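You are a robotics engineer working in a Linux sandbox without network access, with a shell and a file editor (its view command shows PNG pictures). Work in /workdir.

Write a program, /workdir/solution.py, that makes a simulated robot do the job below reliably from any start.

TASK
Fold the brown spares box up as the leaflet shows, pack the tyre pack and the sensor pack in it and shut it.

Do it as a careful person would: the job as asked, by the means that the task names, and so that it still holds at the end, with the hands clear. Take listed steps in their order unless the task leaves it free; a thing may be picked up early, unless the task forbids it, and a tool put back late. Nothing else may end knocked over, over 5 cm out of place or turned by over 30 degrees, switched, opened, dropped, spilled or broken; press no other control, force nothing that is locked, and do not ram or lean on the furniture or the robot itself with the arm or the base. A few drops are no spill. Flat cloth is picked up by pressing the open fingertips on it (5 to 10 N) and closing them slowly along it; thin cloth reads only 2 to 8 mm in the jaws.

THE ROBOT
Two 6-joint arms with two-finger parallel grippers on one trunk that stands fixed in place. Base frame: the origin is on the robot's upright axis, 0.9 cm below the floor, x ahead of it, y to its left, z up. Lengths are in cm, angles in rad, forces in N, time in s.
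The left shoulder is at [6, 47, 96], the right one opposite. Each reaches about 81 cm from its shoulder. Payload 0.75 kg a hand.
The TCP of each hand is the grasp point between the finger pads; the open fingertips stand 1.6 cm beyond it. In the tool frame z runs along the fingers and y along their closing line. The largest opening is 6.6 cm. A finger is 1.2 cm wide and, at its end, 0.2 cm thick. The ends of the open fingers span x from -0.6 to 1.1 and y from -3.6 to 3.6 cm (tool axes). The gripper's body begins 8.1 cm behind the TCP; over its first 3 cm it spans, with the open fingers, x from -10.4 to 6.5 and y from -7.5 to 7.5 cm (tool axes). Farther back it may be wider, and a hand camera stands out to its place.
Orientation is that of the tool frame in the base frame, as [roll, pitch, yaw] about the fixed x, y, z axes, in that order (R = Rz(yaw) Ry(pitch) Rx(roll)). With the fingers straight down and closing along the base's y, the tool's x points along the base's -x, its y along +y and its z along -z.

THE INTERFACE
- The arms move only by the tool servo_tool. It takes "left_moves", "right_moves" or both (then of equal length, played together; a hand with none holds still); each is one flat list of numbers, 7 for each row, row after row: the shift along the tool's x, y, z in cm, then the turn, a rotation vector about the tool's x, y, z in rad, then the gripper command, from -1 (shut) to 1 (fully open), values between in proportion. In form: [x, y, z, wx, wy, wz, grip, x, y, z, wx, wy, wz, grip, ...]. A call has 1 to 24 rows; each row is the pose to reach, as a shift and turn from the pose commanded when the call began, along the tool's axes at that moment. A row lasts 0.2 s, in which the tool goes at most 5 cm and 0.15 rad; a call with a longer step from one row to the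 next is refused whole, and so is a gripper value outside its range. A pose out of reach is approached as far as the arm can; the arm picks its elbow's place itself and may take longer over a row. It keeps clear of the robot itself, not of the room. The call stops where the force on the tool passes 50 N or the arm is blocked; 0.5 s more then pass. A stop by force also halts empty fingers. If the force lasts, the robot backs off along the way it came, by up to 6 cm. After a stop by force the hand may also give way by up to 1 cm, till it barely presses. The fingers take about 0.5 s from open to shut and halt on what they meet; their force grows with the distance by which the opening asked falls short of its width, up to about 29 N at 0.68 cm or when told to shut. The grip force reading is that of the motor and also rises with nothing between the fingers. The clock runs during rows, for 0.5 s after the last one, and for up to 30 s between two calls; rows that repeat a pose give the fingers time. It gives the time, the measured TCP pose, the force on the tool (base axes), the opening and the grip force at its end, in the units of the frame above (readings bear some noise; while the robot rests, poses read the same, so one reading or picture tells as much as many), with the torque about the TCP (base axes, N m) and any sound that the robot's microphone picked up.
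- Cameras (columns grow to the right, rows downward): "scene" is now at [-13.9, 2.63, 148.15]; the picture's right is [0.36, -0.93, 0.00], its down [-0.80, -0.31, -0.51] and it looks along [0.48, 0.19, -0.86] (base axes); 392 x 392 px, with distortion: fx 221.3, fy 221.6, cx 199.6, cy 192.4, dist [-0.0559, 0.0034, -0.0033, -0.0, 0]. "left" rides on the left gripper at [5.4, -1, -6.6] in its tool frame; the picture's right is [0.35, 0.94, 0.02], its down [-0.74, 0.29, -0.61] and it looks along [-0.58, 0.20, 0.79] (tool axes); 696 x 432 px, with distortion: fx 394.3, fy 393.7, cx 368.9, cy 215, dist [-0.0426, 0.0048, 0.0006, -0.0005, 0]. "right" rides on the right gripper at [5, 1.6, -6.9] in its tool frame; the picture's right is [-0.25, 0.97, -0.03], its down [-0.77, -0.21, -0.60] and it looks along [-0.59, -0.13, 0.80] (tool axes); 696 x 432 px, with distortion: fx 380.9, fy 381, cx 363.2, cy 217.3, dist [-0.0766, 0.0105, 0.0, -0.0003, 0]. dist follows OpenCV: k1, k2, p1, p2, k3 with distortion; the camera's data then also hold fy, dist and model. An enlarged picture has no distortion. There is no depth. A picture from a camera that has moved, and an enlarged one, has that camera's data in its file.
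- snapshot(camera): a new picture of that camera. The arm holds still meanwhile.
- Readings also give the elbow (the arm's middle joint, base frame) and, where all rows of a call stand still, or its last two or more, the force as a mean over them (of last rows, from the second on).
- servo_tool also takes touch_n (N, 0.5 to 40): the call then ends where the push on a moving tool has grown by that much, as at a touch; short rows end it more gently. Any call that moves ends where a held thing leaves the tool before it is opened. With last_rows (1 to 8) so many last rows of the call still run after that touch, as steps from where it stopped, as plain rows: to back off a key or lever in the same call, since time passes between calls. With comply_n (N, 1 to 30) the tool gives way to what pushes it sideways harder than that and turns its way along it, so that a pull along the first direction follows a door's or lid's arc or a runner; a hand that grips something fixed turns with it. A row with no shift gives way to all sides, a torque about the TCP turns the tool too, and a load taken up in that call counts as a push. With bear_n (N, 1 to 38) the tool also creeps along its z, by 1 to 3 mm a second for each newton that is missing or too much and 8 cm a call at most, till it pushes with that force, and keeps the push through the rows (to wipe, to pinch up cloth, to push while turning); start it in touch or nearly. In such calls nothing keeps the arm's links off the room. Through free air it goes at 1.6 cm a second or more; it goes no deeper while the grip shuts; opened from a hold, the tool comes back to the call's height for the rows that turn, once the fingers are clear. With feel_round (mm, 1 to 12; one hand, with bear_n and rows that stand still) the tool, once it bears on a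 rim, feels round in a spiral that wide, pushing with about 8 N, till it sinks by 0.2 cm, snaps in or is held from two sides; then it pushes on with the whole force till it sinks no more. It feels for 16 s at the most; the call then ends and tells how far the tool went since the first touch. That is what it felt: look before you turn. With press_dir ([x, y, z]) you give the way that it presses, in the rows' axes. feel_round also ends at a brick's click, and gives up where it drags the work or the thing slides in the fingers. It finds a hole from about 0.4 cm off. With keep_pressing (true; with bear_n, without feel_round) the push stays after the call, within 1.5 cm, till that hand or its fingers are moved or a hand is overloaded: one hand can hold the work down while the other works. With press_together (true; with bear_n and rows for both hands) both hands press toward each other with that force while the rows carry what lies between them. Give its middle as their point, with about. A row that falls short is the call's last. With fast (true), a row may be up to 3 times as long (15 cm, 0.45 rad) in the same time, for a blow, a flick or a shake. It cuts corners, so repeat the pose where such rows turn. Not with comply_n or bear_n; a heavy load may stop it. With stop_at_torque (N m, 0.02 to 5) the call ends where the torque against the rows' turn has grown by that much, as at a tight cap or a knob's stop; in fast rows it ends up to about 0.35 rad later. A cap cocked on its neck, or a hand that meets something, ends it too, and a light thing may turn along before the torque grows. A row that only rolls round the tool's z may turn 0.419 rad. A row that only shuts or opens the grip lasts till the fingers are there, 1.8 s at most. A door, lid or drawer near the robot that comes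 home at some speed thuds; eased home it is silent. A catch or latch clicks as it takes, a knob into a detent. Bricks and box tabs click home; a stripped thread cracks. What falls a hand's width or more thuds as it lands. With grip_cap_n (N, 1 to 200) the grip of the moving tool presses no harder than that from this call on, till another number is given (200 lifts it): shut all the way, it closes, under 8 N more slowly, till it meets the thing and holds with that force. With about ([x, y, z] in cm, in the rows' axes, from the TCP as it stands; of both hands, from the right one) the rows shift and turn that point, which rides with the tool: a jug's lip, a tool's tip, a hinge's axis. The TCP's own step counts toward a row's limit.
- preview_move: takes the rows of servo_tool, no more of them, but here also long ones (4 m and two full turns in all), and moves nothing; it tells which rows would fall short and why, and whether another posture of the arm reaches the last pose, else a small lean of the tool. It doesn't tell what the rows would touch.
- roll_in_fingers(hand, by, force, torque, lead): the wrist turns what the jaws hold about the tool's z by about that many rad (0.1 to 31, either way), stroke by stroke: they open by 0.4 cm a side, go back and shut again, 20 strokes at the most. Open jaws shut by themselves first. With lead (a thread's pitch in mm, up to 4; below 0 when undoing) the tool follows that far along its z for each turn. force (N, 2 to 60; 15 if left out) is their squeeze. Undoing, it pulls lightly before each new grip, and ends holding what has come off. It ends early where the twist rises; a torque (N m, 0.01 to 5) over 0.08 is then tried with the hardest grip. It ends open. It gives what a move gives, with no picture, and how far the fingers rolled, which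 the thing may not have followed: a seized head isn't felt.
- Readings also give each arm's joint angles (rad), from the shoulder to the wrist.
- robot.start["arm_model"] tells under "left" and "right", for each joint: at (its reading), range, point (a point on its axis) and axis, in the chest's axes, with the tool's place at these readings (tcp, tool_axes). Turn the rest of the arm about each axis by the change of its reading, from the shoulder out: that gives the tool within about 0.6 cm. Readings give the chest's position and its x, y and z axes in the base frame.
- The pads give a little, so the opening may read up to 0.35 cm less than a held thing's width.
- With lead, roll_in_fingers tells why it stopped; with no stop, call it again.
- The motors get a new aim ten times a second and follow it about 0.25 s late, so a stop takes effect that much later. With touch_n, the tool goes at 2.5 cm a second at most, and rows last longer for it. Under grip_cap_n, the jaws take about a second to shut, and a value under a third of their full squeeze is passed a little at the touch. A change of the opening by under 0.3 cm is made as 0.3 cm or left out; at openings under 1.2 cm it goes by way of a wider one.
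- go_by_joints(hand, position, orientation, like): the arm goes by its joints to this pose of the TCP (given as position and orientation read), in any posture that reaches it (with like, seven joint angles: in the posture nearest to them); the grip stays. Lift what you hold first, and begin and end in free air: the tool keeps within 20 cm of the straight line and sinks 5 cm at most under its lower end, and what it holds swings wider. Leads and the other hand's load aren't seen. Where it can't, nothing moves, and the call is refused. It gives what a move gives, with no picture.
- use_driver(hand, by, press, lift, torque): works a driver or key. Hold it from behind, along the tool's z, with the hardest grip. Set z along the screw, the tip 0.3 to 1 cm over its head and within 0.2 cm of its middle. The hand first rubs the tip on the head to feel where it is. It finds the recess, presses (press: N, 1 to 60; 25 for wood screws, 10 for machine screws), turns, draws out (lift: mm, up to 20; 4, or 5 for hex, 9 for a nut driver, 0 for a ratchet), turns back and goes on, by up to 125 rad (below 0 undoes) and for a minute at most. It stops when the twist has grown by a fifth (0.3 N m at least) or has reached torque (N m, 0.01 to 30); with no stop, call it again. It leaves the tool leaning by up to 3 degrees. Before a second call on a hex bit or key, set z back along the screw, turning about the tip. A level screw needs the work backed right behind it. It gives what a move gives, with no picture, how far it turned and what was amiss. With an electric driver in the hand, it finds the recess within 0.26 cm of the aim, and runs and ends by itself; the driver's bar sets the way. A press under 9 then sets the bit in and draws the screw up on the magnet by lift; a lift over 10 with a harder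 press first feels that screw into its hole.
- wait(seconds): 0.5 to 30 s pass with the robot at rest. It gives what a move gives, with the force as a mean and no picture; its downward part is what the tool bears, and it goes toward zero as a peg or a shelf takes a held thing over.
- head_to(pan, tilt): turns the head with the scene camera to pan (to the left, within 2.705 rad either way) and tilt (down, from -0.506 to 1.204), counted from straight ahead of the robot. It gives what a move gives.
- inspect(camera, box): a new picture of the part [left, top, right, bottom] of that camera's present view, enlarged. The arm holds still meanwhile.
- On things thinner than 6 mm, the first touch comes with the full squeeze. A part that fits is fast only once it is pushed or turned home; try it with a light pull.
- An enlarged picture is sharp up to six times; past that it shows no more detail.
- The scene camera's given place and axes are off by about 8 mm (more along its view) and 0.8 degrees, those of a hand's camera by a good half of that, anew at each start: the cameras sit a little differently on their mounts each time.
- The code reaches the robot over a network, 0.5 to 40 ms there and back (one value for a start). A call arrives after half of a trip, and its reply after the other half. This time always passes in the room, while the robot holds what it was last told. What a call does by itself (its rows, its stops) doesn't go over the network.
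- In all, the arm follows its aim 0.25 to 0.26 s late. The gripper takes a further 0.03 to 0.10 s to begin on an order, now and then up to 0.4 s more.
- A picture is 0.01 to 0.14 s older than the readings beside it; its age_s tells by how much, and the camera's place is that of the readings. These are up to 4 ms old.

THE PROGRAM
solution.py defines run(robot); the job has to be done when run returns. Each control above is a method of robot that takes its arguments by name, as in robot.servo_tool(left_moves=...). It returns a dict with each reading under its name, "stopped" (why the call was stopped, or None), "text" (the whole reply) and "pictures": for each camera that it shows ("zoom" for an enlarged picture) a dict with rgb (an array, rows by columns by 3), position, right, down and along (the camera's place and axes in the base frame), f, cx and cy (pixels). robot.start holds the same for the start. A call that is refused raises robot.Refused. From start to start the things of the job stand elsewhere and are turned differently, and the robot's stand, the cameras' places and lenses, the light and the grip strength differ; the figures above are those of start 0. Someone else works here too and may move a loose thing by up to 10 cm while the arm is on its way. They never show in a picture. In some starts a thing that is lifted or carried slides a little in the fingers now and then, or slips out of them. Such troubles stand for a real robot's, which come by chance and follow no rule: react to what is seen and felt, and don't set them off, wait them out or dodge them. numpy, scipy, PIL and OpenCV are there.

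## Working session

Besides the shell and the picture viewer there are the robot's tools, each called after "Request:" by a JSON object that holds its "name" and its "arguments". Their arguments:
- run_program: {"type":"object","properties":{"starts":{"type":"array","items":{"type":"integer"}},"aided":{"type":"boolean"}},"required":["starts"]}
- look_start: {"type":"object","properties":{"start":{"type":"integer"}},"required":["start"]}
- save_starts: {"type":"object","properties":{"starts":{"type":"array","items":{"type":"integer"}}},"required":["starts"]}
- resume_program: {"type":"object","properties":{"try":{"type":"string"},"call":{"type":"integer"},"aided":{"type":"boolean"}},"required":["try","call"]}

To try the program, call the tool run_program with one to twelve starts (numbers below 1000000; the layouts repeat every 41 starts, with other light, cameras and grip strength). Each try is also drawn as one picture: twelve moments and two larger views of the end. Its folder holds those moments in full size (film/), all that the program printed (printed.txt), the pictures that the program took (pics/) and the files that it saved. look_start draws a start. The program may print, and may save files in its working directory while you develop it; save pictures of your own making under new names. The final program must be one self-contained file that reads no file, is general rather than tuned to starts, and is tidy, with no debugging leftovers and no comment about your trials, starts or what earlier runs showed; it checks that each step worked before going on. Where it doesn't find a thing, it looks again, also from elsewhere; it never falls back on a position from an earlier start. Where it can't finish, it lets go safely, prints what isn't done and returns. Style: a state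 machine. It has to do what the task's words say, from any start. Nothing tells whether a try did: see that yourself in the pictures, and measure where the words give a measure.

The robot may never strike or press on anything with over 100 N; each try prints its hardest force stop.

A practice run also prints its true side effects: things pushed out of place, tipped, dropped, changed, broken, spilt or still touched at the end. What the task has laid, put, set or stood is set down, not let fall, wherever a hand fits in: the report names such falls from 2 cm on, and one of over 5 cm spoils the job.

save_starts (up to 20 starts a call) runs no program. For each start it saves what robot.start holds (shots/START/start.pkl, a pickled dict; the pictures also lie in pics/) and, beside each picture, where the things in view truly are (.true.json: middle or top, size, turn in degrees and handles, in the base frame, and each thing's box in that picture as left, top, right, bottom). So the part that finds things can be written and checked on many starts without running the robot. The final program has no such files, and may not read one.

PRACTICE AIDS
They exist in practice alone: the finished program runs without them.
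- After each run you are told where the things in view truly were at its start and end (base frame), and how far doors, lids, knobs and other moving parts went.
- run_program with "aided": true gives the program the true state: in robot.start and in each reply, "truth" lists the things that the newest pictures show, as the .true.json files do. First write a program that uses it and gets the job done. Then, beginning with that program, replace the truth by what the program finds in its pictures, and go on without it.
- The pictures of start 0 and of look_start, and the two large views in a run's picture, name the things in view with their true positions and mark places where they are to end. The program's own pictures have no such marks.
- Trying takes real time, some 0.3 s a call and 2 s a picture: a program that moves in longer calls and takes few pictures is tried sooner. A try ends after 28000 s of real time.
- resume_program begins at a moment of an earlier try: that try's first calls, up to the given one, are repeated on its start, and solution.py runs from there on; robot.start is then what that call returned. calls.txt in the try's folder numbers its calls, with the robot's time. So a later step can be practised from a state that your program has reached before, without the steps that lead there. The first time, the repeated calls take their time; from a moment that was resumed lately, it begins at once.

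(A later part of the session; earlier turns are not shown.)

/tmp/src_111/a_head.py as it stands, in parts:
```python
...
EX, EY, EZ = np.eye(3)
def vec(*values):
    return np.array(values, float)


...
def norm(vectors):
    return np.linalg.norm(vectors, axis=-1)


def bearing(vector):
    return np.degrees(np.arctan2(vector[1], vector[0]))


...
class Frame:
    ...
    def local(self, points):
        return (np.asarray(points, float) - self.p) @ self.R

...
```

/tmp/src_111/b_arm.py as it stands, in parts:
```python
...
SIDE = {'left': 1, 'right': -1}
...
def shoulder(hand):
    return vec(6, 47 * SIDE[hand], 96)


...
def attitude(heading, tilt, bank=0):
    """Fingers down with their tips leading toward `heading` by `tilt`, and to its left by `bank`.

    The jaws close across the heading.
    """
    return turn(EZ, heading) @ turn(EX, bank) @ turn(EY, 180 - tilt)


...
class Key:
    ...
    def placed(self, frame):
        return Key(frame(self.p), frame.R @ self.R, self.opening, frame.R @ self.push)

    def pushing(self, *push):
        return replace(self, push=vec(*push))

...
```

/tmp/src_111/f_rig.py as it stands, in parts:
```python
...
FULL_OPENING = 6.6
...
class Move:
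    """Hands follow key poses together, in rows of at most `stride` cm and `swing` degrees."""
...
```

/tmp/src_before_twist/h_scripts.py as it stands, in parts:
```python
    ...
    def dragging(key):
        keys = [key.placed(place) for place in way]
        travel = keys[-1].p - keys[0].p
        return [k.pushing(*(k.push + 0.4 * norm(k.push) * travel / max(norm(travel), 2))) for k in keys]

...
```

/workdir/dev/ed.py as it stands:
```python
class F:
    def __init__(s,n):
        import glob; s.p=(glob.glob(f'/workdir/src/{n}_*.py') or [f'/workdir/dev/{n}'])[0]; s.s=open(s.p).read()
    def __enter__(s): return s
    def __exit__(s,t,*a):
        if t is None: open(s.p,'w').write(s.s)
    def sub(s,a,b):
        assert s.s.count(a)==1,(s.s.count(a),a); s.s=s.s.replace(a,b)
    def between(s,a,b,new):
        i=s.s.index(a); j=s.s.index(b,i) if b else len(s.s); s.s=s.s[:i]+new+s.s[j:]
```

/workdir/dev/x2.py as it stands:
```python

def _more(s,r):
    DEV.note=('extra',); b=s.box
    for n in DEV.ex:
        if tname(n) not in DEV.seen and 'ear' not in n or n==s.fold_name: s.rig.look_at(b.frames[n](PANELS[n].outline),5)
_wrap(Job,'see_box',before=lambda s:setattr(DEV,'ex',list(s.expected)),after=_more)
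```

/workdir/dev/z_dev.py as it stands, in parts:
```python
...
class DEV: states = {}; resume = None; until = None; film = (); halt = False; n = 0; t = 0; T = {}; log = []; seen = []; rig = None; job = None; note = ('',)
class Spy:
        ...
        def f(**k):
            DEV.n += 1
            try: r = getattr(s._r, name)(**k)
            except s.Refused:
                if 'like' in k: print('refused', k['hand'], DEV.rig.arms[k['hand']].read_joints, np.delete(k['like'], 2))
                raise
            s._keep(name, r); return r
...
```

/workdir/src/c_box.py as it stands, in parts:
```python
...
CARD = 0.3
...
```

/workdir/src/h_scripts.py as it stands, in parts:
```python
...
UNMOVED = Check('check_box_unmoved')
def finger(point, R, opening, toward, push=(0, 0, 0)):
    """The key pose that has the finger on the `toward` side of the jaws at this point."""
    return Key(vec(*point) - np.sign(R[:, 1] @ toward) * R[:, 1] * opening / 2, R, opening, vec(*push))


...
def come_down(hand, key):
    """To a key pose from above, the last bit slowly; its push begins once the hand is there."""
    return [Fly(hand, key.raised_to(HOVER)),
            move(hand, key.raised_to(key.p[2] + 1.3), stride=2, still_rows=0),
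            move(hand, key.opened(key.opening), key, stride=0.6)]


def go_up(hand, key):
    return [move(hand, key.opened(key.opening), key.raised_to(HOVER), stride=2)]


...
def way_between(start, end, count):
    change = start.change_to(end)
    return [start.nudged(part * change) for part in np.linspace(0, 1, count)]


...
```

Request:
{"name": "run_program", "arguments": {"starts": [22,23,10], "aided": true}}

```text
start 22: the program ran to its end; ended at 175 s after 158 calls; force stops 0; side effects: none; picture: runs/112_start22/film.png
truly, at the start (base frame, cm): brown spares box middle [41.0, 8.4, 75.0], turned -46.0 degrees; tyre pack middle [40.4, -23.5, 75.8], turned 87.0 degrees; brown spares box inside top [41.1, 8.5, 75.1], turned -46.0 degrees; sensor pack middle [30.8, -16.4, 75.8], turned 48.0 degrees; brown spares box right front ear middle [40.7, -7.6, 75.0], turned to -0.0 degrees (shut 90.0, open 0.0); brown spares box left side middle [33.1, 16.5, 75.0], turned to -0.0 degrees (shut 90.0, open 0.0); brown spares box left front ear middle [25.0, 8.7, 75.0], turned to -0.0 degrees (shut 90.0, open 0.0); brown spares box inner wall middle [28.5, -3.6, 75.0], turned to -0.0 degrees (shut 90.0, open 0.0); brown spares box wall top middle [30.6, -1.5, 75.0], turned to -0.0 degrees (shut 90.0, open 0.0); brown spares box left back ear middle [41.3, 24.3, 75.0], turned to 0.0 degrees (shut 90.0, open 0.0); brown spares box front wall middle [32.8, 0.5, 75.0], turned to -0.0 degrees (shut 90.0, open 0.0); brown spares box right side middle [48.8, 0.2, 75.0], turned to -0.0 degrees (shut 90.0, open 0.0); brown spares box back wall middle [49.1, 16.2, 75.0], turned to -0.0 degrees (shut 90.0, open 0.0); brown spares box left lid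 wing middle [50.1, 31.3, 75.0], turned to 0.0 degrees (shut 90.0, open 0.0); brown spares box right back ear middle [56.9, 8.0, 75.0], turned to 0.0 degrees (shut 90.0, open 0.0); brown spares box lid middle [56.9, 23.7, 75.0], turned to 0.0 degrees (shut 90.0, open 0.0)
truly, at the end (base frame, cm): brown spares box middle [38.2, 3.2, 75.0], turned -16.0 degrees; tyre pack middle [40.7, -27.6, 75.8], turned 29.0 degrees; brown spares box inside top [38.2, 3.4, 75.2], turned -16.0 degrees; sensor pack middle [28.8, -26.1, 75.8], turned 43.0 degrees; brown spares box lid flap middle [47.1, 34.4, 75.0], turned to 0.0 degrees (shut 90.0, open 0.0); brown spares box left lid wing middle [34.5, 27.6, 75.0], turned to 0.0 degrees (shut 90.0, open 0.0); brown spares box lid middle [44.3, 24.5, 75.0], turned to 0.1 degrees (shut 90.0, open 0.0); brown spares box left back ear middle [30.4, 17.1, 75.0], turned to 0.0 degrees (shut 90.0, open 0.0); brown spares box right lid wing middle [54.2, 22.0, 75.0], turned to 0.0 degrees (shut 90.0, open 0.0); brown spares box inner wall middle [33.4, -13.4, 75.0], turned to 0.0 degrees (shut 90.0, open 0.0); brown spares box back wall middle [41.3, 14.1, 75.0], turned to -0.1 degrees (shut 90.0, open 0.0)
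truly, parts that move: brown spares box right front ear turns from 90 (shut) to 0 (open) degrees: -0 at the start, -0 to -0 on the way, 0 at the end; brown spares box left side turns from 90 (shut) to 0 (open) degrees: -0 at the start, -0 to -0 on the way, 0 at the end; brown spares box left front ear turns from 90 (shut) to 0 (open) degrees: -0 at the start, -0 to -0 on the way, 0 at the end; brown spares box inner wall turns from 90 (shut) to 0 (open) degrees: -0 at the start, -0 to -0 on the way, 0 at the end; brown spares box wall top turns from 90 (shut) to 0 (open) degrees: -0 at the start, -0 to -0 on the way, 0 at the end; brown spares box left back ear turns from 90 (shut) to 0 (open) degrees: 0 at the start, 0 to 0 on the way, 0 at the end; brown spares box front wall turns from 90 (shut) to 0 (open) degrees: -0 at the start, -0 to -0 on the way, 0 at the end; brown spares box right side turns from 90 (shut) to 0 (open) degrees: -0 at the start, -0 to -0 on the way, 0 at the end

start 23: the program ran to its end; ended at 202 s after 180 calls; force stops 0; side effects: none; picture: runs/112_start23/film.png
truly, at the start (base frame, cm): brown spares box middle [43.7, 10.6, 75.1], turned 45.0 degrees; tyre pack middle [37.9, -15.8, 75.9], turned 151.0 degrees; brown spares box inside top [43.5, 10.8, 75.2], turned 45.0 degrees; sensor pack middle [53.5, -17.2, 75.8], turned 113.0 degrees; brown spares box back wall middle [35.7, 18.7, 75.1], turned to -0.0 degrees (shut 90.0, open 0.0); brown spares box left back ear middle [27.7, 10.7, 75.1], turned to 0.0 degrees (shut 90.0, open 0.0); brown spares box lid middle [28.1, 26.4, 75.1], turned to 0.0 degrees (shut 90.0, open 0.0); brown spares box left lid wing middle [20.6, 19.5, 75.1], turned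 to 0.0 degrees (shut 90.0, open 0.0); brown spares box left side middle [35.6, 2.7, 75.1], turned to 0.0 degrees (shut 90.0, open 0.0); brown spares box right back ear middle [43.8, 26.6, 75.1], turned to 0.0 degrees (shut 90.0, open 0.0); brown spares box right lid wing middle [35.2, 33.9, 75.1], turned to 0.0 degrees (shut 90.0, open 0.0); brown spares box right side middle [51.7, 18.6, 75.1], turned to -0.0 degrees (shut 90.0, open 0.0); brown spares box lid flap middle [20.9, 33.8, 75.1], turned to 0.0 degrees (shut 90.0, open 0.0); brown spares box front wall middle [51.6, 2.6, 75.1], turned to -0.0 degrees (shut 90.0, open 0.0); brown spares box left front ear middle [43.5, -5.3, 75.1], turned to -0.0 degrees (shut 90.0, open 0.0); brown spares box wall top middle [53.7, 0.4, 75.1], turned to -0.0 degrees (shut 90.0, open 0.0)
truly, at the end (base frame, cm): brown spares box middle [44.5, 8.4, 75.1], turned 41.0 degrees; tyre pack middle [33.8, -40.0, 75.9], turned 14.0 degrees; brown spares box inside top [44.4, 8.5, 75.2], turned 41.0 degrees; sensor pack middle [51.7, -38.8, 75.8], turned 10.0 degrees; brown spares box right lid wing middle [37.3, 32.0, 75.1], turned to 0.0 degrees (shut 90.0, open 0.0); brown spares box lid flap middle [23.0, 32.7, 75.1], turned to 0.0 degrees (shut 90.0, open 0.0); brown spares box lid middle [29.8, 25.0, 75.1], turned to 0.1 degrees (shut 90.0, open 0.0); brown spares box right back ear middle [45.5, 24.3, 75.1], turned to -0.0 degrees (shut 90.0, open 0.0); brown spares box left lid wing middle [21.9, 18.4, 75.1], turned to 0.0 degrees (shut 90.0, open 0.0); brown spares box back wall middle [37.0, 16.9, 75.1], turned to -0.1 degrees (shut 90.0, open 0.0)
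truly, parts that move: brown spares box back wall turns from 90 (shut) to 0 (open) degrees: -0 at the start, -0.2 to -0 on the way, -0.1 at the end; brown spares box left back ear turns from 90 (shut) to 0 (open) degrees: 0 at the start, 0 to 0 on the way, 0 at the end; brown spares box lid turns from 90 (shut) to 0 (open) degrees: 0 at the start, 0 to 0.2 on the way, 0.1 at the end; brown spares box left lid wing turns from 90 (shut) to 0 (open) degrees: 0 at the start, 0 to 0 on the way, 0 at the end; brown spares box left side turns from 90 (shut) to 0 (open) degrees: 0 at the start, 0 to 0.1 on the way, 0.1 at the end; brown spares box right back ear turns from 90 (shut) to 0 (open) degrees: 0 at the start, 0 to 0 on the way, -0 at the end; brown spares box right lid wing turns from 90 (shut) to 0 (open) degrees: 0 at the start, 0 to 0 on the way, 0 at the end; brown spares box right side turns from 90 (shut) to 0 (open) degrees: -0 at the start, -0 to 0.2 on the way, 0.2 at the end

start 10: the program ran to its end; ended at 189 s after 175 calls; force stops 0; side effects: none; picture: runs/112_start10/film.png
truly, at the start (base frame, cm): brown spares box middle [27.5, 10.9, 73.6], turned 4.0 degrees; tyre pack middle [39.8, -25.6, 74.3], turned -67.0 degrees; brown spares box inside top [27.5, 11.1, 73.7], turned 4.0 degrees; sensor pack middle [52.7, -5.4, 74.4], turned 99.0 degrees; brown spares box right side middle [38.8, 11.8, 73.6], turned to -0.0 degrees (shut 90.0, open 0.0); brown spares box back wall middle [26.7, 22.2, 73.6], turned to -0.0 degrees (shut 90.0, open 0.0); brown spares box right back ear middle [37.9, 23.0, 73.6], turned to 0.0 degrees (shut 90.0, open 0.0); brown spares box front wall middle [28.4, -0.4, 73.6], turned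 to -0.0 degrees (shut 90.0, open 0.0); brown spares box right front ear middle [39.6, 0.5, 73.6], turned to -0.0 degrees (shut 90.0, open 0.0); brown spares box wall top middle [28.6, -3.4, 73.6], turned to -0.0 degrees (shut 90.0, open 0.0); brown spares box lid middle [25.9, 33.0, 73.6], turned to 0.0 degrees (shut 90.0, open 0.0); brown spares box right lid wing middle [36.1, 34.1, 73.6], turned to 0.0 degrees (shut 90.0, open 0.0); spares box leaflet middle [59.6, 25.7, 86.7], turned -85.0 degrees; brown spares box inner wall middle [28.8, -6.3, 73.6], turned to -0.0 degrees (shut 90.0, open 0.0); brown spares box lid flap middle [25.1, 43.3, 73.6], turned to 0.0 degrees (shut 90.0, open 0.0)
truly, at the end (base frame, cm): brown spares box middle [38.4, -12.7, 73.6], turned 15.0 degrees; tyre pack middle [61.8, -32.1, 74.3], turned -165.0 degrees; brown spares box inside top [38.3, -12.6, 73.7], turned 15.0 degrees; sensor pack middle [63.3, -21.7, 74.4], turned 23.0 degrees; brown spares box left front ear middle [30.4, -26.5, 73.6], turned to 0.1 degrees (shut 90.0, open 0.0); brown spares box inner wall middle [42.9, -29.4, 73.6], turned to 0.1 degrees (shut 90.0, open 0.0); brown spares box wall top middle [42.1, -26.5, 73.6], turned to 0.1 degrees (shut 90.0, open 0.0); brown spares box front wall middle [41.3, -23.7, 73.6], turned to 0.0 degrees (shut 90.0, open 0.0); brown spares box lid flap middle [29.9, 18.6, 73.6], turned to 0.0 degrees (shut 90.0, open 0.0); spares box leaflet middle [59.6, 25.7, 86.7], turned -85.0 degrees; brown spares box left side middle [27.4, -15.7, 73.6], turned to 0.0 degrees (shut 90.0, open 0.0); brown spares box right front ear middle [52.2, -20.7, 73.6], turned to 0.1 degrees (shut 90.0, open 0.0)
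truly, parts that move: brown spares box right side turns from 90 (shut) to 0 (open) degrees: -0 at the start, -0 to -0 on the way, 0 at the end; brown spares box back wall turns from 90 (shut) to 0 (open) degrees: -0 at the start, -0.2 to -0 on the way, -0 at the end; brown spares box right back ear turns from 90 (shut) to 0 (open) degrees: 0 at the start, 0 to 0 on the way, 0 at the end; brown spares box front wall turns from 90 (shut) to 0 (open) degrees: -0 at the start, -0.1 to 0.1 on the way, 0 at the end; brown spares box right front ear turns from 90 (shut) to 0 (open) degrees: -0 at the start, -0 to 0.1 on the way, 0.1 at the end; brown spares box wall top turns from 90 (shut) to 0 (open) degrees: -0 at the start, -0.3 to 0.2 on the way, 0.1 at the end; brown spares box lid turns from 90 (shut) to 0 (open) degrees: 0 at the start, 0 to 0.2 on the way, 0 at the end; brown spares box right lid wing turns from 90 (shut) to 0 (open) degrees: 0 at the start, 0 to 0 on the way, 0 at the end
```

```bash
cd /workdir && dev/o 3 60
```

```text
== 112_start10
#80 cal [-0.23 -0.01 -0.08  0.16]
#80 leaflet [50. 25.] 4
#85 at 27.4 10.8 4 > clear t[ 40. -26.]
#100 > clear s[53. -5.]
#115 > shift 40 -16 18
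#119     r d[-0.2 -0.   0.1] F[-1 -3 14]
#122     r d[-12.5  27.2  -0. ] F[ -7 -12  19]
#124     moved[-0.2 -0.8  0.4] r d[-12.5  26.1   0.1] F[ 2 12  1]
#126     moved[ 0.4 -2.7  1.9] r d[-11.3  23.5   0. ] F[-1 12  6]
#128     moved[ 1.2 -4.8  2.9] r d[-9.9 20.6  0. ] F[ 2 13  4]
#130     moved[ 1.9 -6.7  4. ] r d[-8.7 18.2  0. ] F[ 1 12  4]
#132     moved[ 2.6 -8.7  5.2] r d[-7.6 15.7  0.1] F[ 1 12  4]
#134     moved[  3.3 -10.7   6.4] r d[-6.4 13.   0.1] F[ 1 10  5]
#136     moved[  3.9 -12.5   7.3] r d[-5.1 10.2  0. ] F[-6  5  8]
#138     moved[  4.2 -13.4   7.9] r d[-4.3  8.8  0.1] F[-7  9 14]
#140     moved[  4.6 -14.8   8.6] r d[-3.4  6.6  0. ] F[-12   9  14]
#142     moved[  5.4 -16.9   9. ] r d[-2.1  3.8  0. ] F[-11   8  13]
#144     moved[  6.2 -18.6   8.8] r d[-0.9  1.5  0.1] F[-12   9  14]
#152 at 35.3 -7.4 13 > shift 40 -16 18
#156     r d[-0.1  0.1  0.1] F[-3 -1 16]
#159     r d[-3.3  9.3  0. ] F[-6 -3 13]
#161     r d[-3.2  8.8  0.1] F[-7 11 13]
#163     moved[ 0.4 -2.5  1.4] r d[-2.2  5.8  0. ] F[-12   9  15]
#165     moved[ 1.1 -4.5  1.5] r d[-1.2  3.1  0. ] F[-12   9  15]
#167     moved[ 1.5 -5.7  1.7] r d[-0.7  1.6  0. ] F[-11  11  15]
#175 at 38.2 -12.6 15 > calibrate t[ 62. -32.]
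#175 sim 187 real 182 cpu 23
== 112_start22
#80 cal [-0.29 -0.34  0.09  0.3 ]
#80 leaflet [63.  2.] -30
#85 at 40.5 8.4 -46 > clear t[ 40. -24.]
#99 > clear s[ 31. -16.]
#114 > shift 36 2 -6
#118     l d[-0.1 -0.2 -0.2] F[ 6  0 11]
#121     l d[-7.   5.4 -0.1] F[13  0  7]
#123     moved[ 0.1 -0.5  6.7] l d[-5.6  4.8 -0.1] F[5 6 7]
#125     moved[ 1.  -2.4 14. ] l d[-3.4  2.8 -0.1] F[4 6 8]
#127     moved[ 1.5 -3.2 15. ] l d[-1.3  1.2  0.1] F[-9  3  8]
#129     moved[ 1.8 -3.7 15.8] l d[ 0.   0.4 -0. ] F[-14   6  14]
#137 at 39.3 4.5 -30 > shift 36 2 -6
#141     l d[-0.2 -0.2 -0.2] F[-2  1 13]
#144     l d[-2.   2.8 -0.1] F[ 6 -2  8]
#146     moved[-0.3 -0.7  6.3] l d[-1.5  2.1 -0.1] F[6 3 7]
#148     moved[-0.5 -1.6 12.4] l d[-0.5  1.  -0. ] F[8 3 6]
#150     moved[-0.6 -1.9 14.3] l d[0.  0.7 0. ] F[7 4 6]
#158 at 37.8 3.3 -16 > calibrate t[ 40. -28.]
#158 sim 173 real 151 cpu 23
== 112_start23
#81 cal [-0.02  0.74 -0.01  0.91]
#81 leaflet [61. 20.] 26
#87 at 43.2 11.0 45 > clear s[ 53. -16.]
#102 > clear t[ 38. -15.]
#117 > shift 42 -12 6
#121     l d[-0.5  0.1  0.2] F[ 0  6 15]
#124     moved[0.  0.2 0.4] l d[7.1 4.7 0. ] F[ -2 -13   5]
#126     moved[ 0.   0.1 -0.2] l d[6.4 3.8 0.2] F[ 5 15 16]
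#128     moved[-0.3 -0.3 -0.2] l d[4.2 2.1 0.2] F[ 6 13 14]
#130     l d[1.8 0.6 0.2] F[ 7 15 13]
#132     l d[ 0.7 -0.1  0.1] F[ 7 15 13]
#138 at 43.4 10.4 45 > shift 42 -12 6
#142     l d[-0.5  0.2  0.1] F[ 0  3 16]
#145     l d[7.  4.5 0.1] F[ -1 -12   7]
#147     moved[-0.   0.1 -0.3] l d[6.6 4.1 0.1] F[ 7 23 20]
#149     moved[-0.2 -0.4 -0. ] l d[3.9 2.1 0.1] F[ 6 12 13]
#151     l d[1.8 0.6 0.2] F[ 6 14 13]
#153     l d[ 0.8 -0.   0.1] F[ 6 15 13]
#159 at 43.5 9.8 44 > shift 42 -12 6
#163     l d[-0.4 -0.1  0.1] F[ 2 -3 10]
#166     moved[ 0.2  0.4 -0.5] l d[ 6.9  4.8 -0. ] F[-1 -2 11]
#168     moved[ 0.1 -0.4 -1.9] l d[6.4 3.9 0. ] F[ 7 19 19]
#170     moved[-0.4 -0.9 -1.9] l d[4.5 2.  0.2] F[ 4 10 16]
#172     l d[1.8 0.5 0.2] F[ 5 12 14]
#174     l d[ 0.7 -0.2  0.2] F[ 5 13 14]
#180 at 44.1 8.8 42 > shift 42 -12 6
#180 sim 202 real 175 cpu 23
```

```bash
cd /workdir && dev/f 112_start23 4 330 0:8 && cp /tmp/a.png /tmp/b.png && dev/f 112_start22 4 330 0:8
```

```text
8
8
```

View /tmp/a.png

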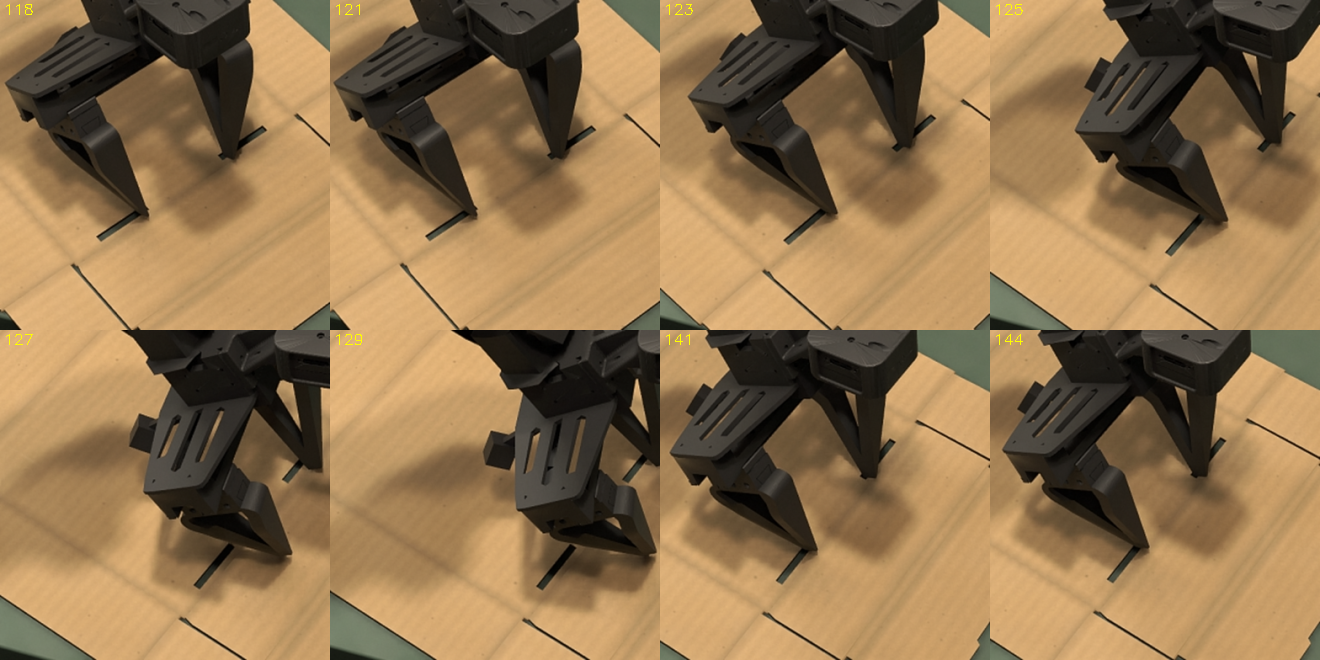

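View /tmp/b.png

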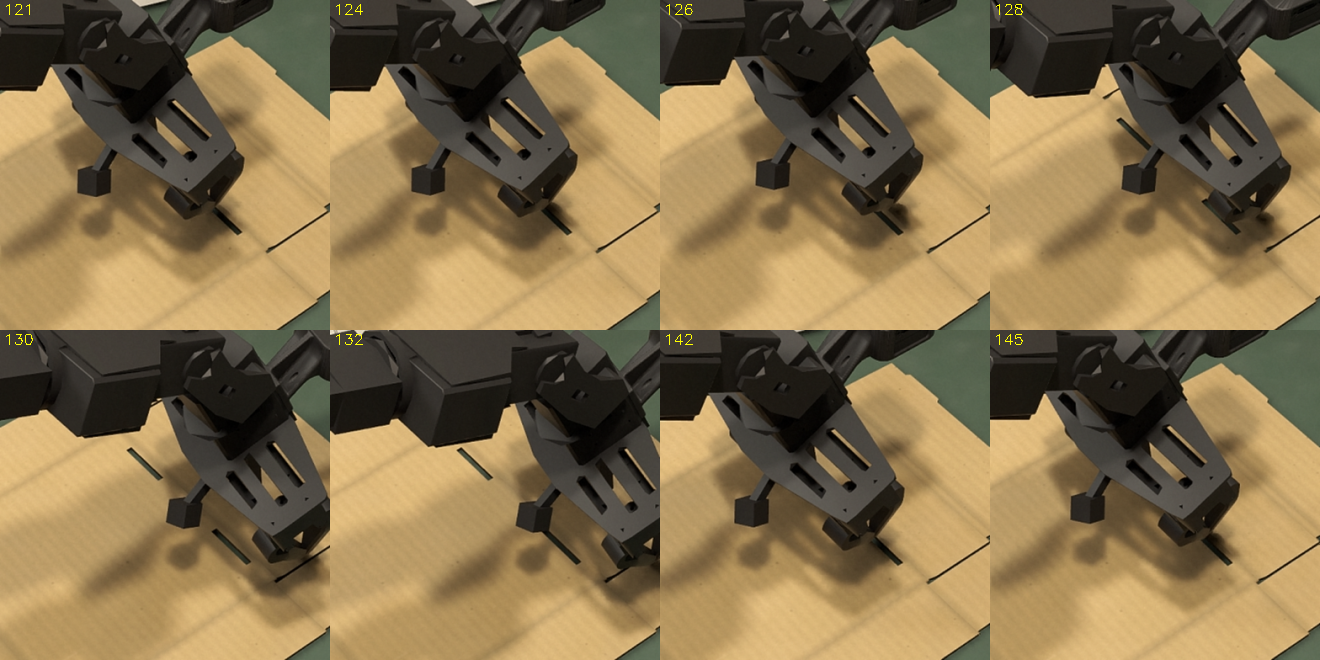

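```bash
cd /workdir/dev && python3 - <<'E'
from ed import F
with F('c') as f:
    f.sub("SLOT_LINE = -7.94\n","SLOT, SLIT = vec(4.74, -7.94, CARD), vec(8.8, 11.3, CARD)\n")
with F('h') as f:
    f.between("def blank_slide_scripts","def lid_slide_scripts",'''def dragging(hand, gap, lead, places, heading, tilt, force=8):
    """A fingertip presses on the blank just short of a gap in it, where it catches if it slips."""
    R = attitude(-heading * SIDE[hand], tilt, 6 * SIDE[hand] * np.sign(gap[0]))
    ahead = np.sign(places[0].local(places[1](gap)) - gap)
    corner = 0.45 * R[:, 0] * np.sign(R[2, 0])
    press = finger(gap - ahead * lead + corner, R, FULL_OPENING, -EZ, -force * EZ)
    keys = [press.placed(place) for place in places]
    travel = keys[-1].p - keys[0].p
    return press, [key.pushing(*press.push + 0.4 * force * travel / max(norm(travel), 2)) for key in keys]


def blank_slide_scripts(box, goal):
    """One fingertip at a slot in the base and one at the slit by a back ear take the blank along."""
    places = way_between(box.place, goal, 6)
    for s, t, heading, tilt in itertools.product((1, -1), (-1, 1), (90, 75), (35, 45, 25)):
        left, left_keys = dragging('left', SLIT * (s, 1, 1), (0.5, 1.5, 0), places, heading, tilt)
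        right, right_keys = dragging('right', SLOT * (t, 1, 1), (0.8, 0.5, 0), places, heading, tilt)
        yield [*placed(come_down('left', left) + come_down('right', right), box.place), UNMOVED,
               Move({'left': left_keys, 'right': right_keys}, stride=0.4, swing=2),
               *placed(go_up('left', left) + go_up('right', right), goal)]


''')
E
cat > /tmp/set.py <<'E'
DEV.film=('shift',); DEV.rows=8; DEV.below=1.5; DEV.view=[[-11,-12,0],[11,16,3]]; DEV.until=lambda s: s.tries['shift']>=2 or s.tries['shift'] and s.goal is s.box.place
E
./rs - - "$(cat /tmp/set.py)" x2.py
```

```text
(no output)
```

Request:
{"name": "run_program", "arguments": {"starts": [22,23,10], "aided": true}}

```text
start 22: the program ran to its end; ended at 170 s after 146 calls; force stops 0; side effects: none; picture: runs/113_start22/film.png
truly, at the start (base frame, cm): brown spares box middle [41.0, 8.4, 75.0], turned -46.0 degrees; tyre pack middle [40.4, -23.5, 75.8], turned 87.0 degrees; brown spares box inside top [41.1, 8.5, 75.1], turned -46.0 degrees; sensor pack middle [30.8, -16.4, 75.8], turned 48.0 degrees; brown spares box right front ear middle [40.7, -7.6, 75.0], turned to -0.0 degrees (shut 90.0, open 0.0); brown spares box left side middle [33.1, 16.5, 75.0], turned to -0.0 degrees (shut 90.0, open 0.0); brown spares box left front ear middle [25.0, 8.7, 75.0], turned to -0.0 degrees (shut 90.0, open 0.0); brown spares box inner wall middle [28.5, -3.6, 75.0], turned to -0.0 degrees (shut 90.0, open 0.0); brown spares box wall top middle [30.6, -1.5, 75.0], turned to -0.0 degrees (shut 90.0, open 0.0); brown spares box left back ear middle [41.3, 24.3, 75.0], turned to 0.0 degrees (shut 90.0, open 0.0); brown spares box front wall middle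 [32.8, 0.5, 75.0], turned to -0.0 degrees (shut 90.0, open 0.0); brown spares box right side middle [48.8, 0.2, 75.0], turned to -0.0 degrees (shut 90.0, open 0.0); brown spares box back wall middle [49.1, 16.2, 75.0], turned to -0.0 degrees (shut 90.0, open 0.0); brown spares box left lid wing middle [50.1, 31.3, 75.0], turned to 0.0 degrees (shut 90.0, open 0.0); brown spares box right back ear middle [56.9, 8.0, 75.0], turned to 0.0 degrees (shut 90.0, open 0.0); brown spares box lid middle [56.9, 23.7, 75.0], turned to 0.0 degrees (shut 90.0, open 0.0)
truly, at the end (base frame, cm): brown spares box middle [35.6, 3.2, 75.0], turned -14.0 degrees; tyre pack middle [40.7, -27.5, 75.8], turned 29.0 degrees; brown spares box inside top [35.6, 3.4, 75.2], turned -14.0 degrees; sensor pack middle [30.0, -27.6, 75.8], turned 39.0 degrees; brown spares box lid flap middle [43.3, 34.7, 75.0], turned to 0.0 degrees (shut 90.0, open 0.0); brown spares box left lid wing middle [30.9, 27.5, 75.0], turned to 0.1 degrees (shut 90.0, open 0.0); brown spares box lid middle [40.8, 24.7, 75.0], turned to 0.0 degrees (shut 90.0, open 0.0); brown spares box left back ear middle [27.3, 16.8, 75.0], turned to 0.0 degrees (shut 90.0, open 0.0); brown spares box right lid wing middle [50.9, 22.6, 75.0], turned to 0.0 degrees (shut 90.0, open 0.0); brown spares box back wall middle [38.3, 14.2, 75.0], turned to -0.0 degrees (shut 90.0, open 0.0); brown spares box inner wall middle [31.5, -13.6, 75.0], turned to -0.0 degrees (shut 90.0, open 0.0)
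truly, parts that move: brown spares box right front ear turns from 90 (shut) to 0 (open) degrees: -0 at the start, -0 to -0 on the way, 0 at the end; brown spares box left side turns from 90 (shut) to 0 (open) degrees: -0 at the start, -0 to -0 on the way, 0 at the end; brown spares box left front ear turns from 90 (shut) to 0 (open) degrees: -0 at the start, -0 to -0 on the way, 0 at the end; brown spares box inner wall turns from 90 (shut) to 0 (open) degrees: -0 at the start, -0 to -0 on the way, -0 at the end; brown spares box wall top turns from 90 (shut) to 0 (open) degrees: -0 at the start, -0 to -0 on the way, -0 at the end; brown spares box left back ear turns from 90 (shut) to 0 (open) degrees: 0 at the start, 0 to 0 on the way, 0 at the end; brown spares box front wall turns from 90 (shut) to 0 (open) degrees: -0 at the start, -0 to -0 on the way, 0 at the end; brown spares box right side turns from 90 (shut) to 0 (open) degrees: -0 at the start, -0 to -0 on the way, 0 at the end

start 23: the program ran to its end; ended at 146 s after 124 calls; force stops 0; side effects: none; picture: runs/113_start23/film.png
truly, at the start (base frame, cm): brown spares box middle [43.7, 10.6, 75.1], turned 45.0 degrees; tyre pack middle [37.9, -15.8, 75.9], turned 151.0 degrees; brown spares box inside top [43.5, 10.8, 75.2], turned 45.0 degrees; sensor pack middle [53.5, -17.2, 75.8], turned 113.0 degrees; brown spares box back wall middle [35.7, 18.7, 75.1], turned to -0.0 degrees (shut 90.0, open 0.0); brown spares box left back ear middle [27.7, 10.7, 75.1], turned to 0.0 degrees (shut 90.0, open 0.0); brown spares box lid middle [28.1, 26.4, 75.1], turned to 0.0 degrees (shut 90.0, open 0.0); brown spares box left lid wing middle [20.6, 19.5, 75.1], turned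 to 0.0 degrees (shut 90.0, open 0.0); brown spares box left side middle [35.6, 2.7, 75.1], turned to 0.0 degrees (shut 90.0, open 0.0); brown spares box right back ear middle [43.8, 26.6, 75.1], turned to 0.0 degrees (shut 90.0, open 0.0); brown spares box right lid wing middle [35.2, 33.9, 75.1], turned to 0.0 degrees (shut 90.0, open 0.0); brown spares box right side middle [51.7, 18.6, 75.1], turned to -0.0 degrees (shut 90.0, open 0.0); brown spares box lid flap middle [20.9, 33.8, 75.1], turned to 0.0 degrees (shut 90.0, open 0.0); brown spares box front wall middle [51.6, 2.6, 75.1], turned to -0.0 degrees (shut 90.0, open 0.0); brown spares box left front ear middle [43.5, -5.3, 75.1], turned to -0.0 degrees (shut 90.0, open 0.0); brown spares box wall top middle [53.7, 0.4, 75.1], turned to -0.0 degrees (shut 90.0, open 0.0)
truly, at the end (base frame, cm): brown spares box middle [43.7, 10.6, 75.1], turned 45.0 degrees; tyre pack middle [34.3, -39.9, 75.9], turned -166.0 degrees; brown spares box inside top [43.5, 10.8, 75.2], turned 45.0 degrees; sensor pack middle [51.7, -38.8, 75.8], turned 10.0 degrees; brown spares box right lid wing middle [35.2, 33.9, 75.1], turned to 0.0 degrees (shut 90.0, open 0.0); brown spares box lid flap middle [20.9, 33.8, 75.1], turned to 0.0 degrees (shut 90.0, open 0.0); brown spares box lid middle [28.1, 26.4, 75.1], turned to 0.0 degrees (shut 90.0, open 0.0); brown spares box right back ear middle [43.8, 26.6, 75.1], turned to 0.0 degrees (shut 90.0, open 0.0); brown spares box back wall middle [35.7, 18.7, 75.1], turned to -0.0 degrees (shut 90.0, open 0.0); brown spares box left lid wing middle [20.6, 19.5, 75.1], turned to 0.0 degrees (shut 90.0, open 0.0); brown spares box right side middle [51.7, 18.6, 75.1], turned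 to -0.0 degrees (shut 90.0, open 0.0)
truly, parts that move: brown spares box back wall turns from 90 (shut) to 0 (open) degrees: -0 at the start, -0 to -0 on the way, -0 at the end; brown spares box left back ear turns from 90 (shut) to 0 (open) degrees: 0 at the start, 0 to 0 on the way, 0 at the end; brown spares box lid turns from 90 (shut) to 0 (open) degrees: 0 at the start, 0 to 0 on the way, 0 at the end; brown spares box left lid wing turns from 90 (shut) to 0 (open) degrees: 0 at the start, 0 to 0 on the way, 0 at the end; brown spares box left side turns from 90 (shut) to 0 (open) degrees: 0 at the start, 0 to 0 on the way, 0 at the end; brown spares box right back ear turns from 90 (shut) to 0 (open) degrees: 0 at the start, 0 to 0 on the way, 0 at the end; brown spares box right lid wing turns from 90 (shut) to 0 (open) degrees: 0 at the start, 0 to 0 on the way, 0 at the end; brown spares box right side turns from 90 (shut) to 0 (open) degrees: -0 at the start, -0 to -0 on the way, -0 at the end

start 10: the program ran to its end; ended at 189 s after 155 calls; force stops 2, the hardest at 50 N; side effects: none; picture: runs/113_start10/film.png
truly, at the start (base frame, cm): brown spares box middle [27.5, 10.9, 73.6], turned 4.0 degrees; tyre pack middle [39.8, -25.6, 74.3], turned -67.0 degrees; brown spares box inside top [27.5, 11.1, 73.7], turned 4.0 degrees; sensor pack middle [52.7, -5.4, 74.4], turned 99.0 degrees; brown spares box right side middle [38.8, 11.8, 73.6], turned to -0.0 degrees (shut 90.0, open 0.0); brown spares box back wall middle [26.7, 22.2, 73.6], turned to -0.0 degrees (shut 90.0, open 0.0); brown spares box right back ear middle [37.9, 23.0, 73.6], turned to 0.0 degrees (shut 90.0, open 0.0); brown spares box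 front wall middle [28.4, -0.4, 73.6], turned to -0.0 degrees (shut 90.0, open 0.0); brown spares box right front ear middle [39.6, 0.5, 73.6], turned to -0.0 degrees (shut 90.0, open 0.0); brown spares box wall top middle [28.6, -3.4, 73.6], turned to -0.0 degrees (shut 90.0, open 0.0); brown spares box lid middle [25.9, 33.0, 73.6], turned to 0.0 degrees (shut 90.0, open 0.0); brown spares box right lid wing middle [36.1, 34.1, 73.6], turned to 0.0 degrees (shut 90.0, open 0.0); spares box leaflet middle [59.6, 25.7, 86.7], turned -85.0 degrees; brown spares box inner wall middle [28.8, -6.3, 73.6], turned to -0.0 degrees (shut 90.0, open 0.0); brown spares box lid flap middle [25.1, 43.3, 73.6], turned to 0.0 degrees (shut 90.0, open 0.0)
truly, at the end (base frame, cm): brown spares box middle [30.1, 6.3, 73.6], turned 5.0 degrees; tyre pack middle [61.8, -32.1, 74.3], turned -165.0 degrees; brown spares box inside top [30.1, 6.5, 73.7], turned 5.0 degrees; sensor pack middle [63.2, -21.7, 74.4], turned 24.0 degrees; brown spares box lid flap middle [27.5, 38.7, 73.6], turned to -0.0 degrees (shut 90.0, open 0.0); brown spares box right lid wing middle [38.5, 29.5, 73.6], turned to 0.1 degrees (shut 90.0, open 0.0); brown spares box lid middle [28.3, 28.4, 73.6], turned to 0.0 degrees (shut 90.0, open 0.0); brown spares box left lid wing middle [18.1, 27.9, 73.6], turned to 0.0 degrees (shut 90.0, open 0.0); spares box leaflet middle [59.6, 25.7, 86.7], turned -85.0 degrees; brown spares box back wall middle [29.2, 17.6, 73.6], turned to -0.0 degrees (shut 90.0, open 0.0); brown spares box right back ear middle [40.5, 18.4, 73.6], turned to 0.1 degrees (shut 90.0, open 0.0); brown spares box left back ear middle [17.9, 16.6, 73.6], turned to 0.0 degrees (shut 90.0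, open 0.0)
truly, parts that move: brown spares box right side turns from 90 (shut) to 0 (open) degrees: -0 at the start, -0 to -0 on the way, 0 at the end; brown spares box back wall turns from 90 (shut) to 0 (open) degrees: -0 at the start, -0.1 to -0 on the way, -0 at the end; brown spares box right back ear turns from 90 (shut) to 0 (open) degrees: 0 at the start, 0 to 0.1 on the way, 0.1 at the end; brown spares box front wall turns from 90 (shut) to 0 (open) degrees: -0 at the start, -0 to -0 on the way, 0 at the end; brown spares box right front ear turns from 90 (shut) to 0 (open) degrees: -0 at the start, -0 to -0 on the way, 0 at the end; brown spares box wall top turns from 90 (shut) to 0 (open) degrees: -0 at the start, -0 to -0 on the way, 0 at the end; brown spares box lid turns from 90 (shut) to 0 (open) degrees: 0 at the start, 0 to 0.5 on the way, 0 at the end; brown spares box right lid wing turns from 90 (shut) to 0 (open) degrees: 0 at the start, 0 to 0.1 on the way, 0.1 at the end
```

```bash
cd /workdir && dev/o 3 60
```

```text
== 113_start10
#80 cal [-0.2  -0.01 -0.1   0.17]
#80 leaflet [50. 25.] 4
#85 at 27.4 10.9 5 > clear t[ 40. -26.]
#100 > clear s[53. -5.]
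#115 > shift 40 -16 18
#119     l d[-0.  -0.1  0.3] F[ 0  3 19]
#123     r d[-0.3  0.  -0.1] F[ 3  3 10]
#126     moved[ 0.7 -1.6  0.5] l d[-6.5 23.8  0.2] F[-15  23  33] r d[-11.4  24.   -0. ] F[ 5 16 -1]
#128     moved[ 0.9 -2.2  0.3] l d[-6.2 23.1  0.3] F[ 4 -1  0] r d[-10.8  22.6  -0. ] F[-3 -7  4]
#128 shift: stopped in row 5 (left hand): the force on the tool passed its limit at 50 N
#135 at 28.6 8.7 5 > shift 40 -16 18
#139     l d[0.  0.  0.3] F[-1  4 20]
#143     r d[-0.3  0.1  0. ] F[3 2 9]
#146     moved[ 0.5 -1.5  0.1] l d[-5.4 21.8  0.3] F[-14  22  27] r d[-9.9 21.8  0.1] F[ 4 13  3]
#148     moved[ 1.1 -2.5 -0.3] l d[-4.9 20.8  0.3] F[ 3 -2  1] r d[-9.2 20.1  0.1] F[-2 -5  5]
#148 shift: stopped in row 6 (left hand): the force on the tool passed its limit at 50 N
#155 at 30.0 6.3 5 > shift 40 -16 18
#155 sim 188 real 159 cpu 23
== 113_start22
#80 cal [-0.29 -0.35  0.1   0.3 ]
#80 leaflet [63.  2.] -30
#85 at 40.5 8.4 -46 > clear t[ 40. -24.]
#99 > clear s[ 31. -16.]
#114 > shift 36 2 -6
#118     l d[-0.1 -0.1  0.1] F[-1  0 12]
#122     r d[-0.2 -0.2 -0.1] F[ 0  0 10]
#125     moved[ 0.2 -1.   2.9] l d[ 2.8 15.2 -0.1] F[10  7  1] r d[-3.1  0.6 -0.2] F[-6 12  2]
#127     moved[ 0.  -2.3  9.3] l d[ 1.6 12.3 -0.1] F[ 9  6 -1] r d[-2.3  0.4 -0.3] F[-6 10  3]
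#129     moved[ 0.1 -3.6 15. ] l d[ 0.9  9.4 -0.1] F[8 7 0] r d[-1.4  0.1 -0.2] F[-5  9  1]
#131     moved[ 0.1 -5.1 20.9] l d[ 0.2  6.2 -0.1] F[ 8  6 -1] r d[-0.7 -0.2 -0.3] F[-4  7  2]
#133     moved[ 0.2 -6.1 25.6] l d[-0.1  3.6 -0.2] F[5 6 2] r d[-0.3 -0.2 -0.3] F[ -4 -10  11]
#135     moved[-0.1 -7.3 31.6] l d[-0.3  0.2 -0.2] F[8 5 1] r d[-0.3 -0.2 -0.3] F[-5 -7 10]
#137     moved[-0.1 -7.4 32.4] l d[-0.3 -0.1 -0.2] F[ 7  5 -1] r d[-0.3 -0.2 -0.3] F[-6 -7 11]
#146 at 35.3 3.3 -13 > calibrate t[ 41. -28.]
#146 sim 169 real 159 cpu 23
== 113_start23
#82 cal [-0.01  0.75 -0.02  0.91]
#82 leaflet [61. 20.] 26
#88 at 43.2 11.0 45 > clear s[ 53. -16.]
#103 > clear t[ 38. -15.]
#118 > shift 42 -12 6
#118 shift: the hands have no room for the next step
#121 > shift 42 -12 6
#121 shift: the hands have no room for the next step
#124 > shift 42 -12 6
#124 sim 143 real 119 cpu 22
```

```bash
cd /workdir/dev && python3 - <<'E'
from ed import F
with F('h') as f:
    f.between("def dragging","def lid_slide_scripts",'''def dragging(hand, gap, lead, places, tilt, force):
    """A fingertip presses on the blank just short of a gap in it, where it catches if it slips."""
    outward = bearing(places[2](gap) - shoulder(hand)) - places[2].yaw
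    R = attitude(-SIDE[hand] * np.clip(-SIDE[hand] * outward, 30, 110), tilt, 6 * SIDE[hand] * np.sign(gap[0]))
    ahead = np.sign(places[0].local(places[1](gap)) - gap)
    corner = 0.45 * R[:, 0] * np.sign(R[2, 0])
    press = finger(gap - ahead * lead + corner, R, FULL_OPENING, -EZ, -force * EZ)
    keys = [press.placed(place) for place in places]
    travel = keys[-1].p - keys[0].p
    return press, [key.pushing(*press.push + 0.5 * force * travel / max(norm(travel), 2)) for key in keys]


def blank_slide_scripts(box, goal, force=8):
    """One fingertip at a slot in the base and one at the slit by a back ear take the blank along."""
    places = way_between(box.place, goal, 6)
    for s, t, tilt in itertools.product((1, -1), (-1, 1), (33, 43, 23)):
        left, left_keys = dragging('left', SLIT * (s, 1, 1), (0.5, 1.5, 0), places, tilt, force)
        right, right_keys = dragging('right', SLOT * (t, 1, 1), (0.8, 0.5, 0), places, tilt, force)
        yield [*placed(come_down('left', left) + come_down('right', right), box.place), UNMOVED,
               Move({'left': left_keys, 'right': right_keys}, stride=0.4, swing=2, bearing=force - 2),
               *placed(go_up('left', left) + go_up('right', right), goal)]


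''')
E
sed -i 's/DEV.rows=8/DEV.rows=12/' /tmp/set.py
./rs - - "$(cat /tmp/set.py)" x2.py
```

```text
(no output)
```

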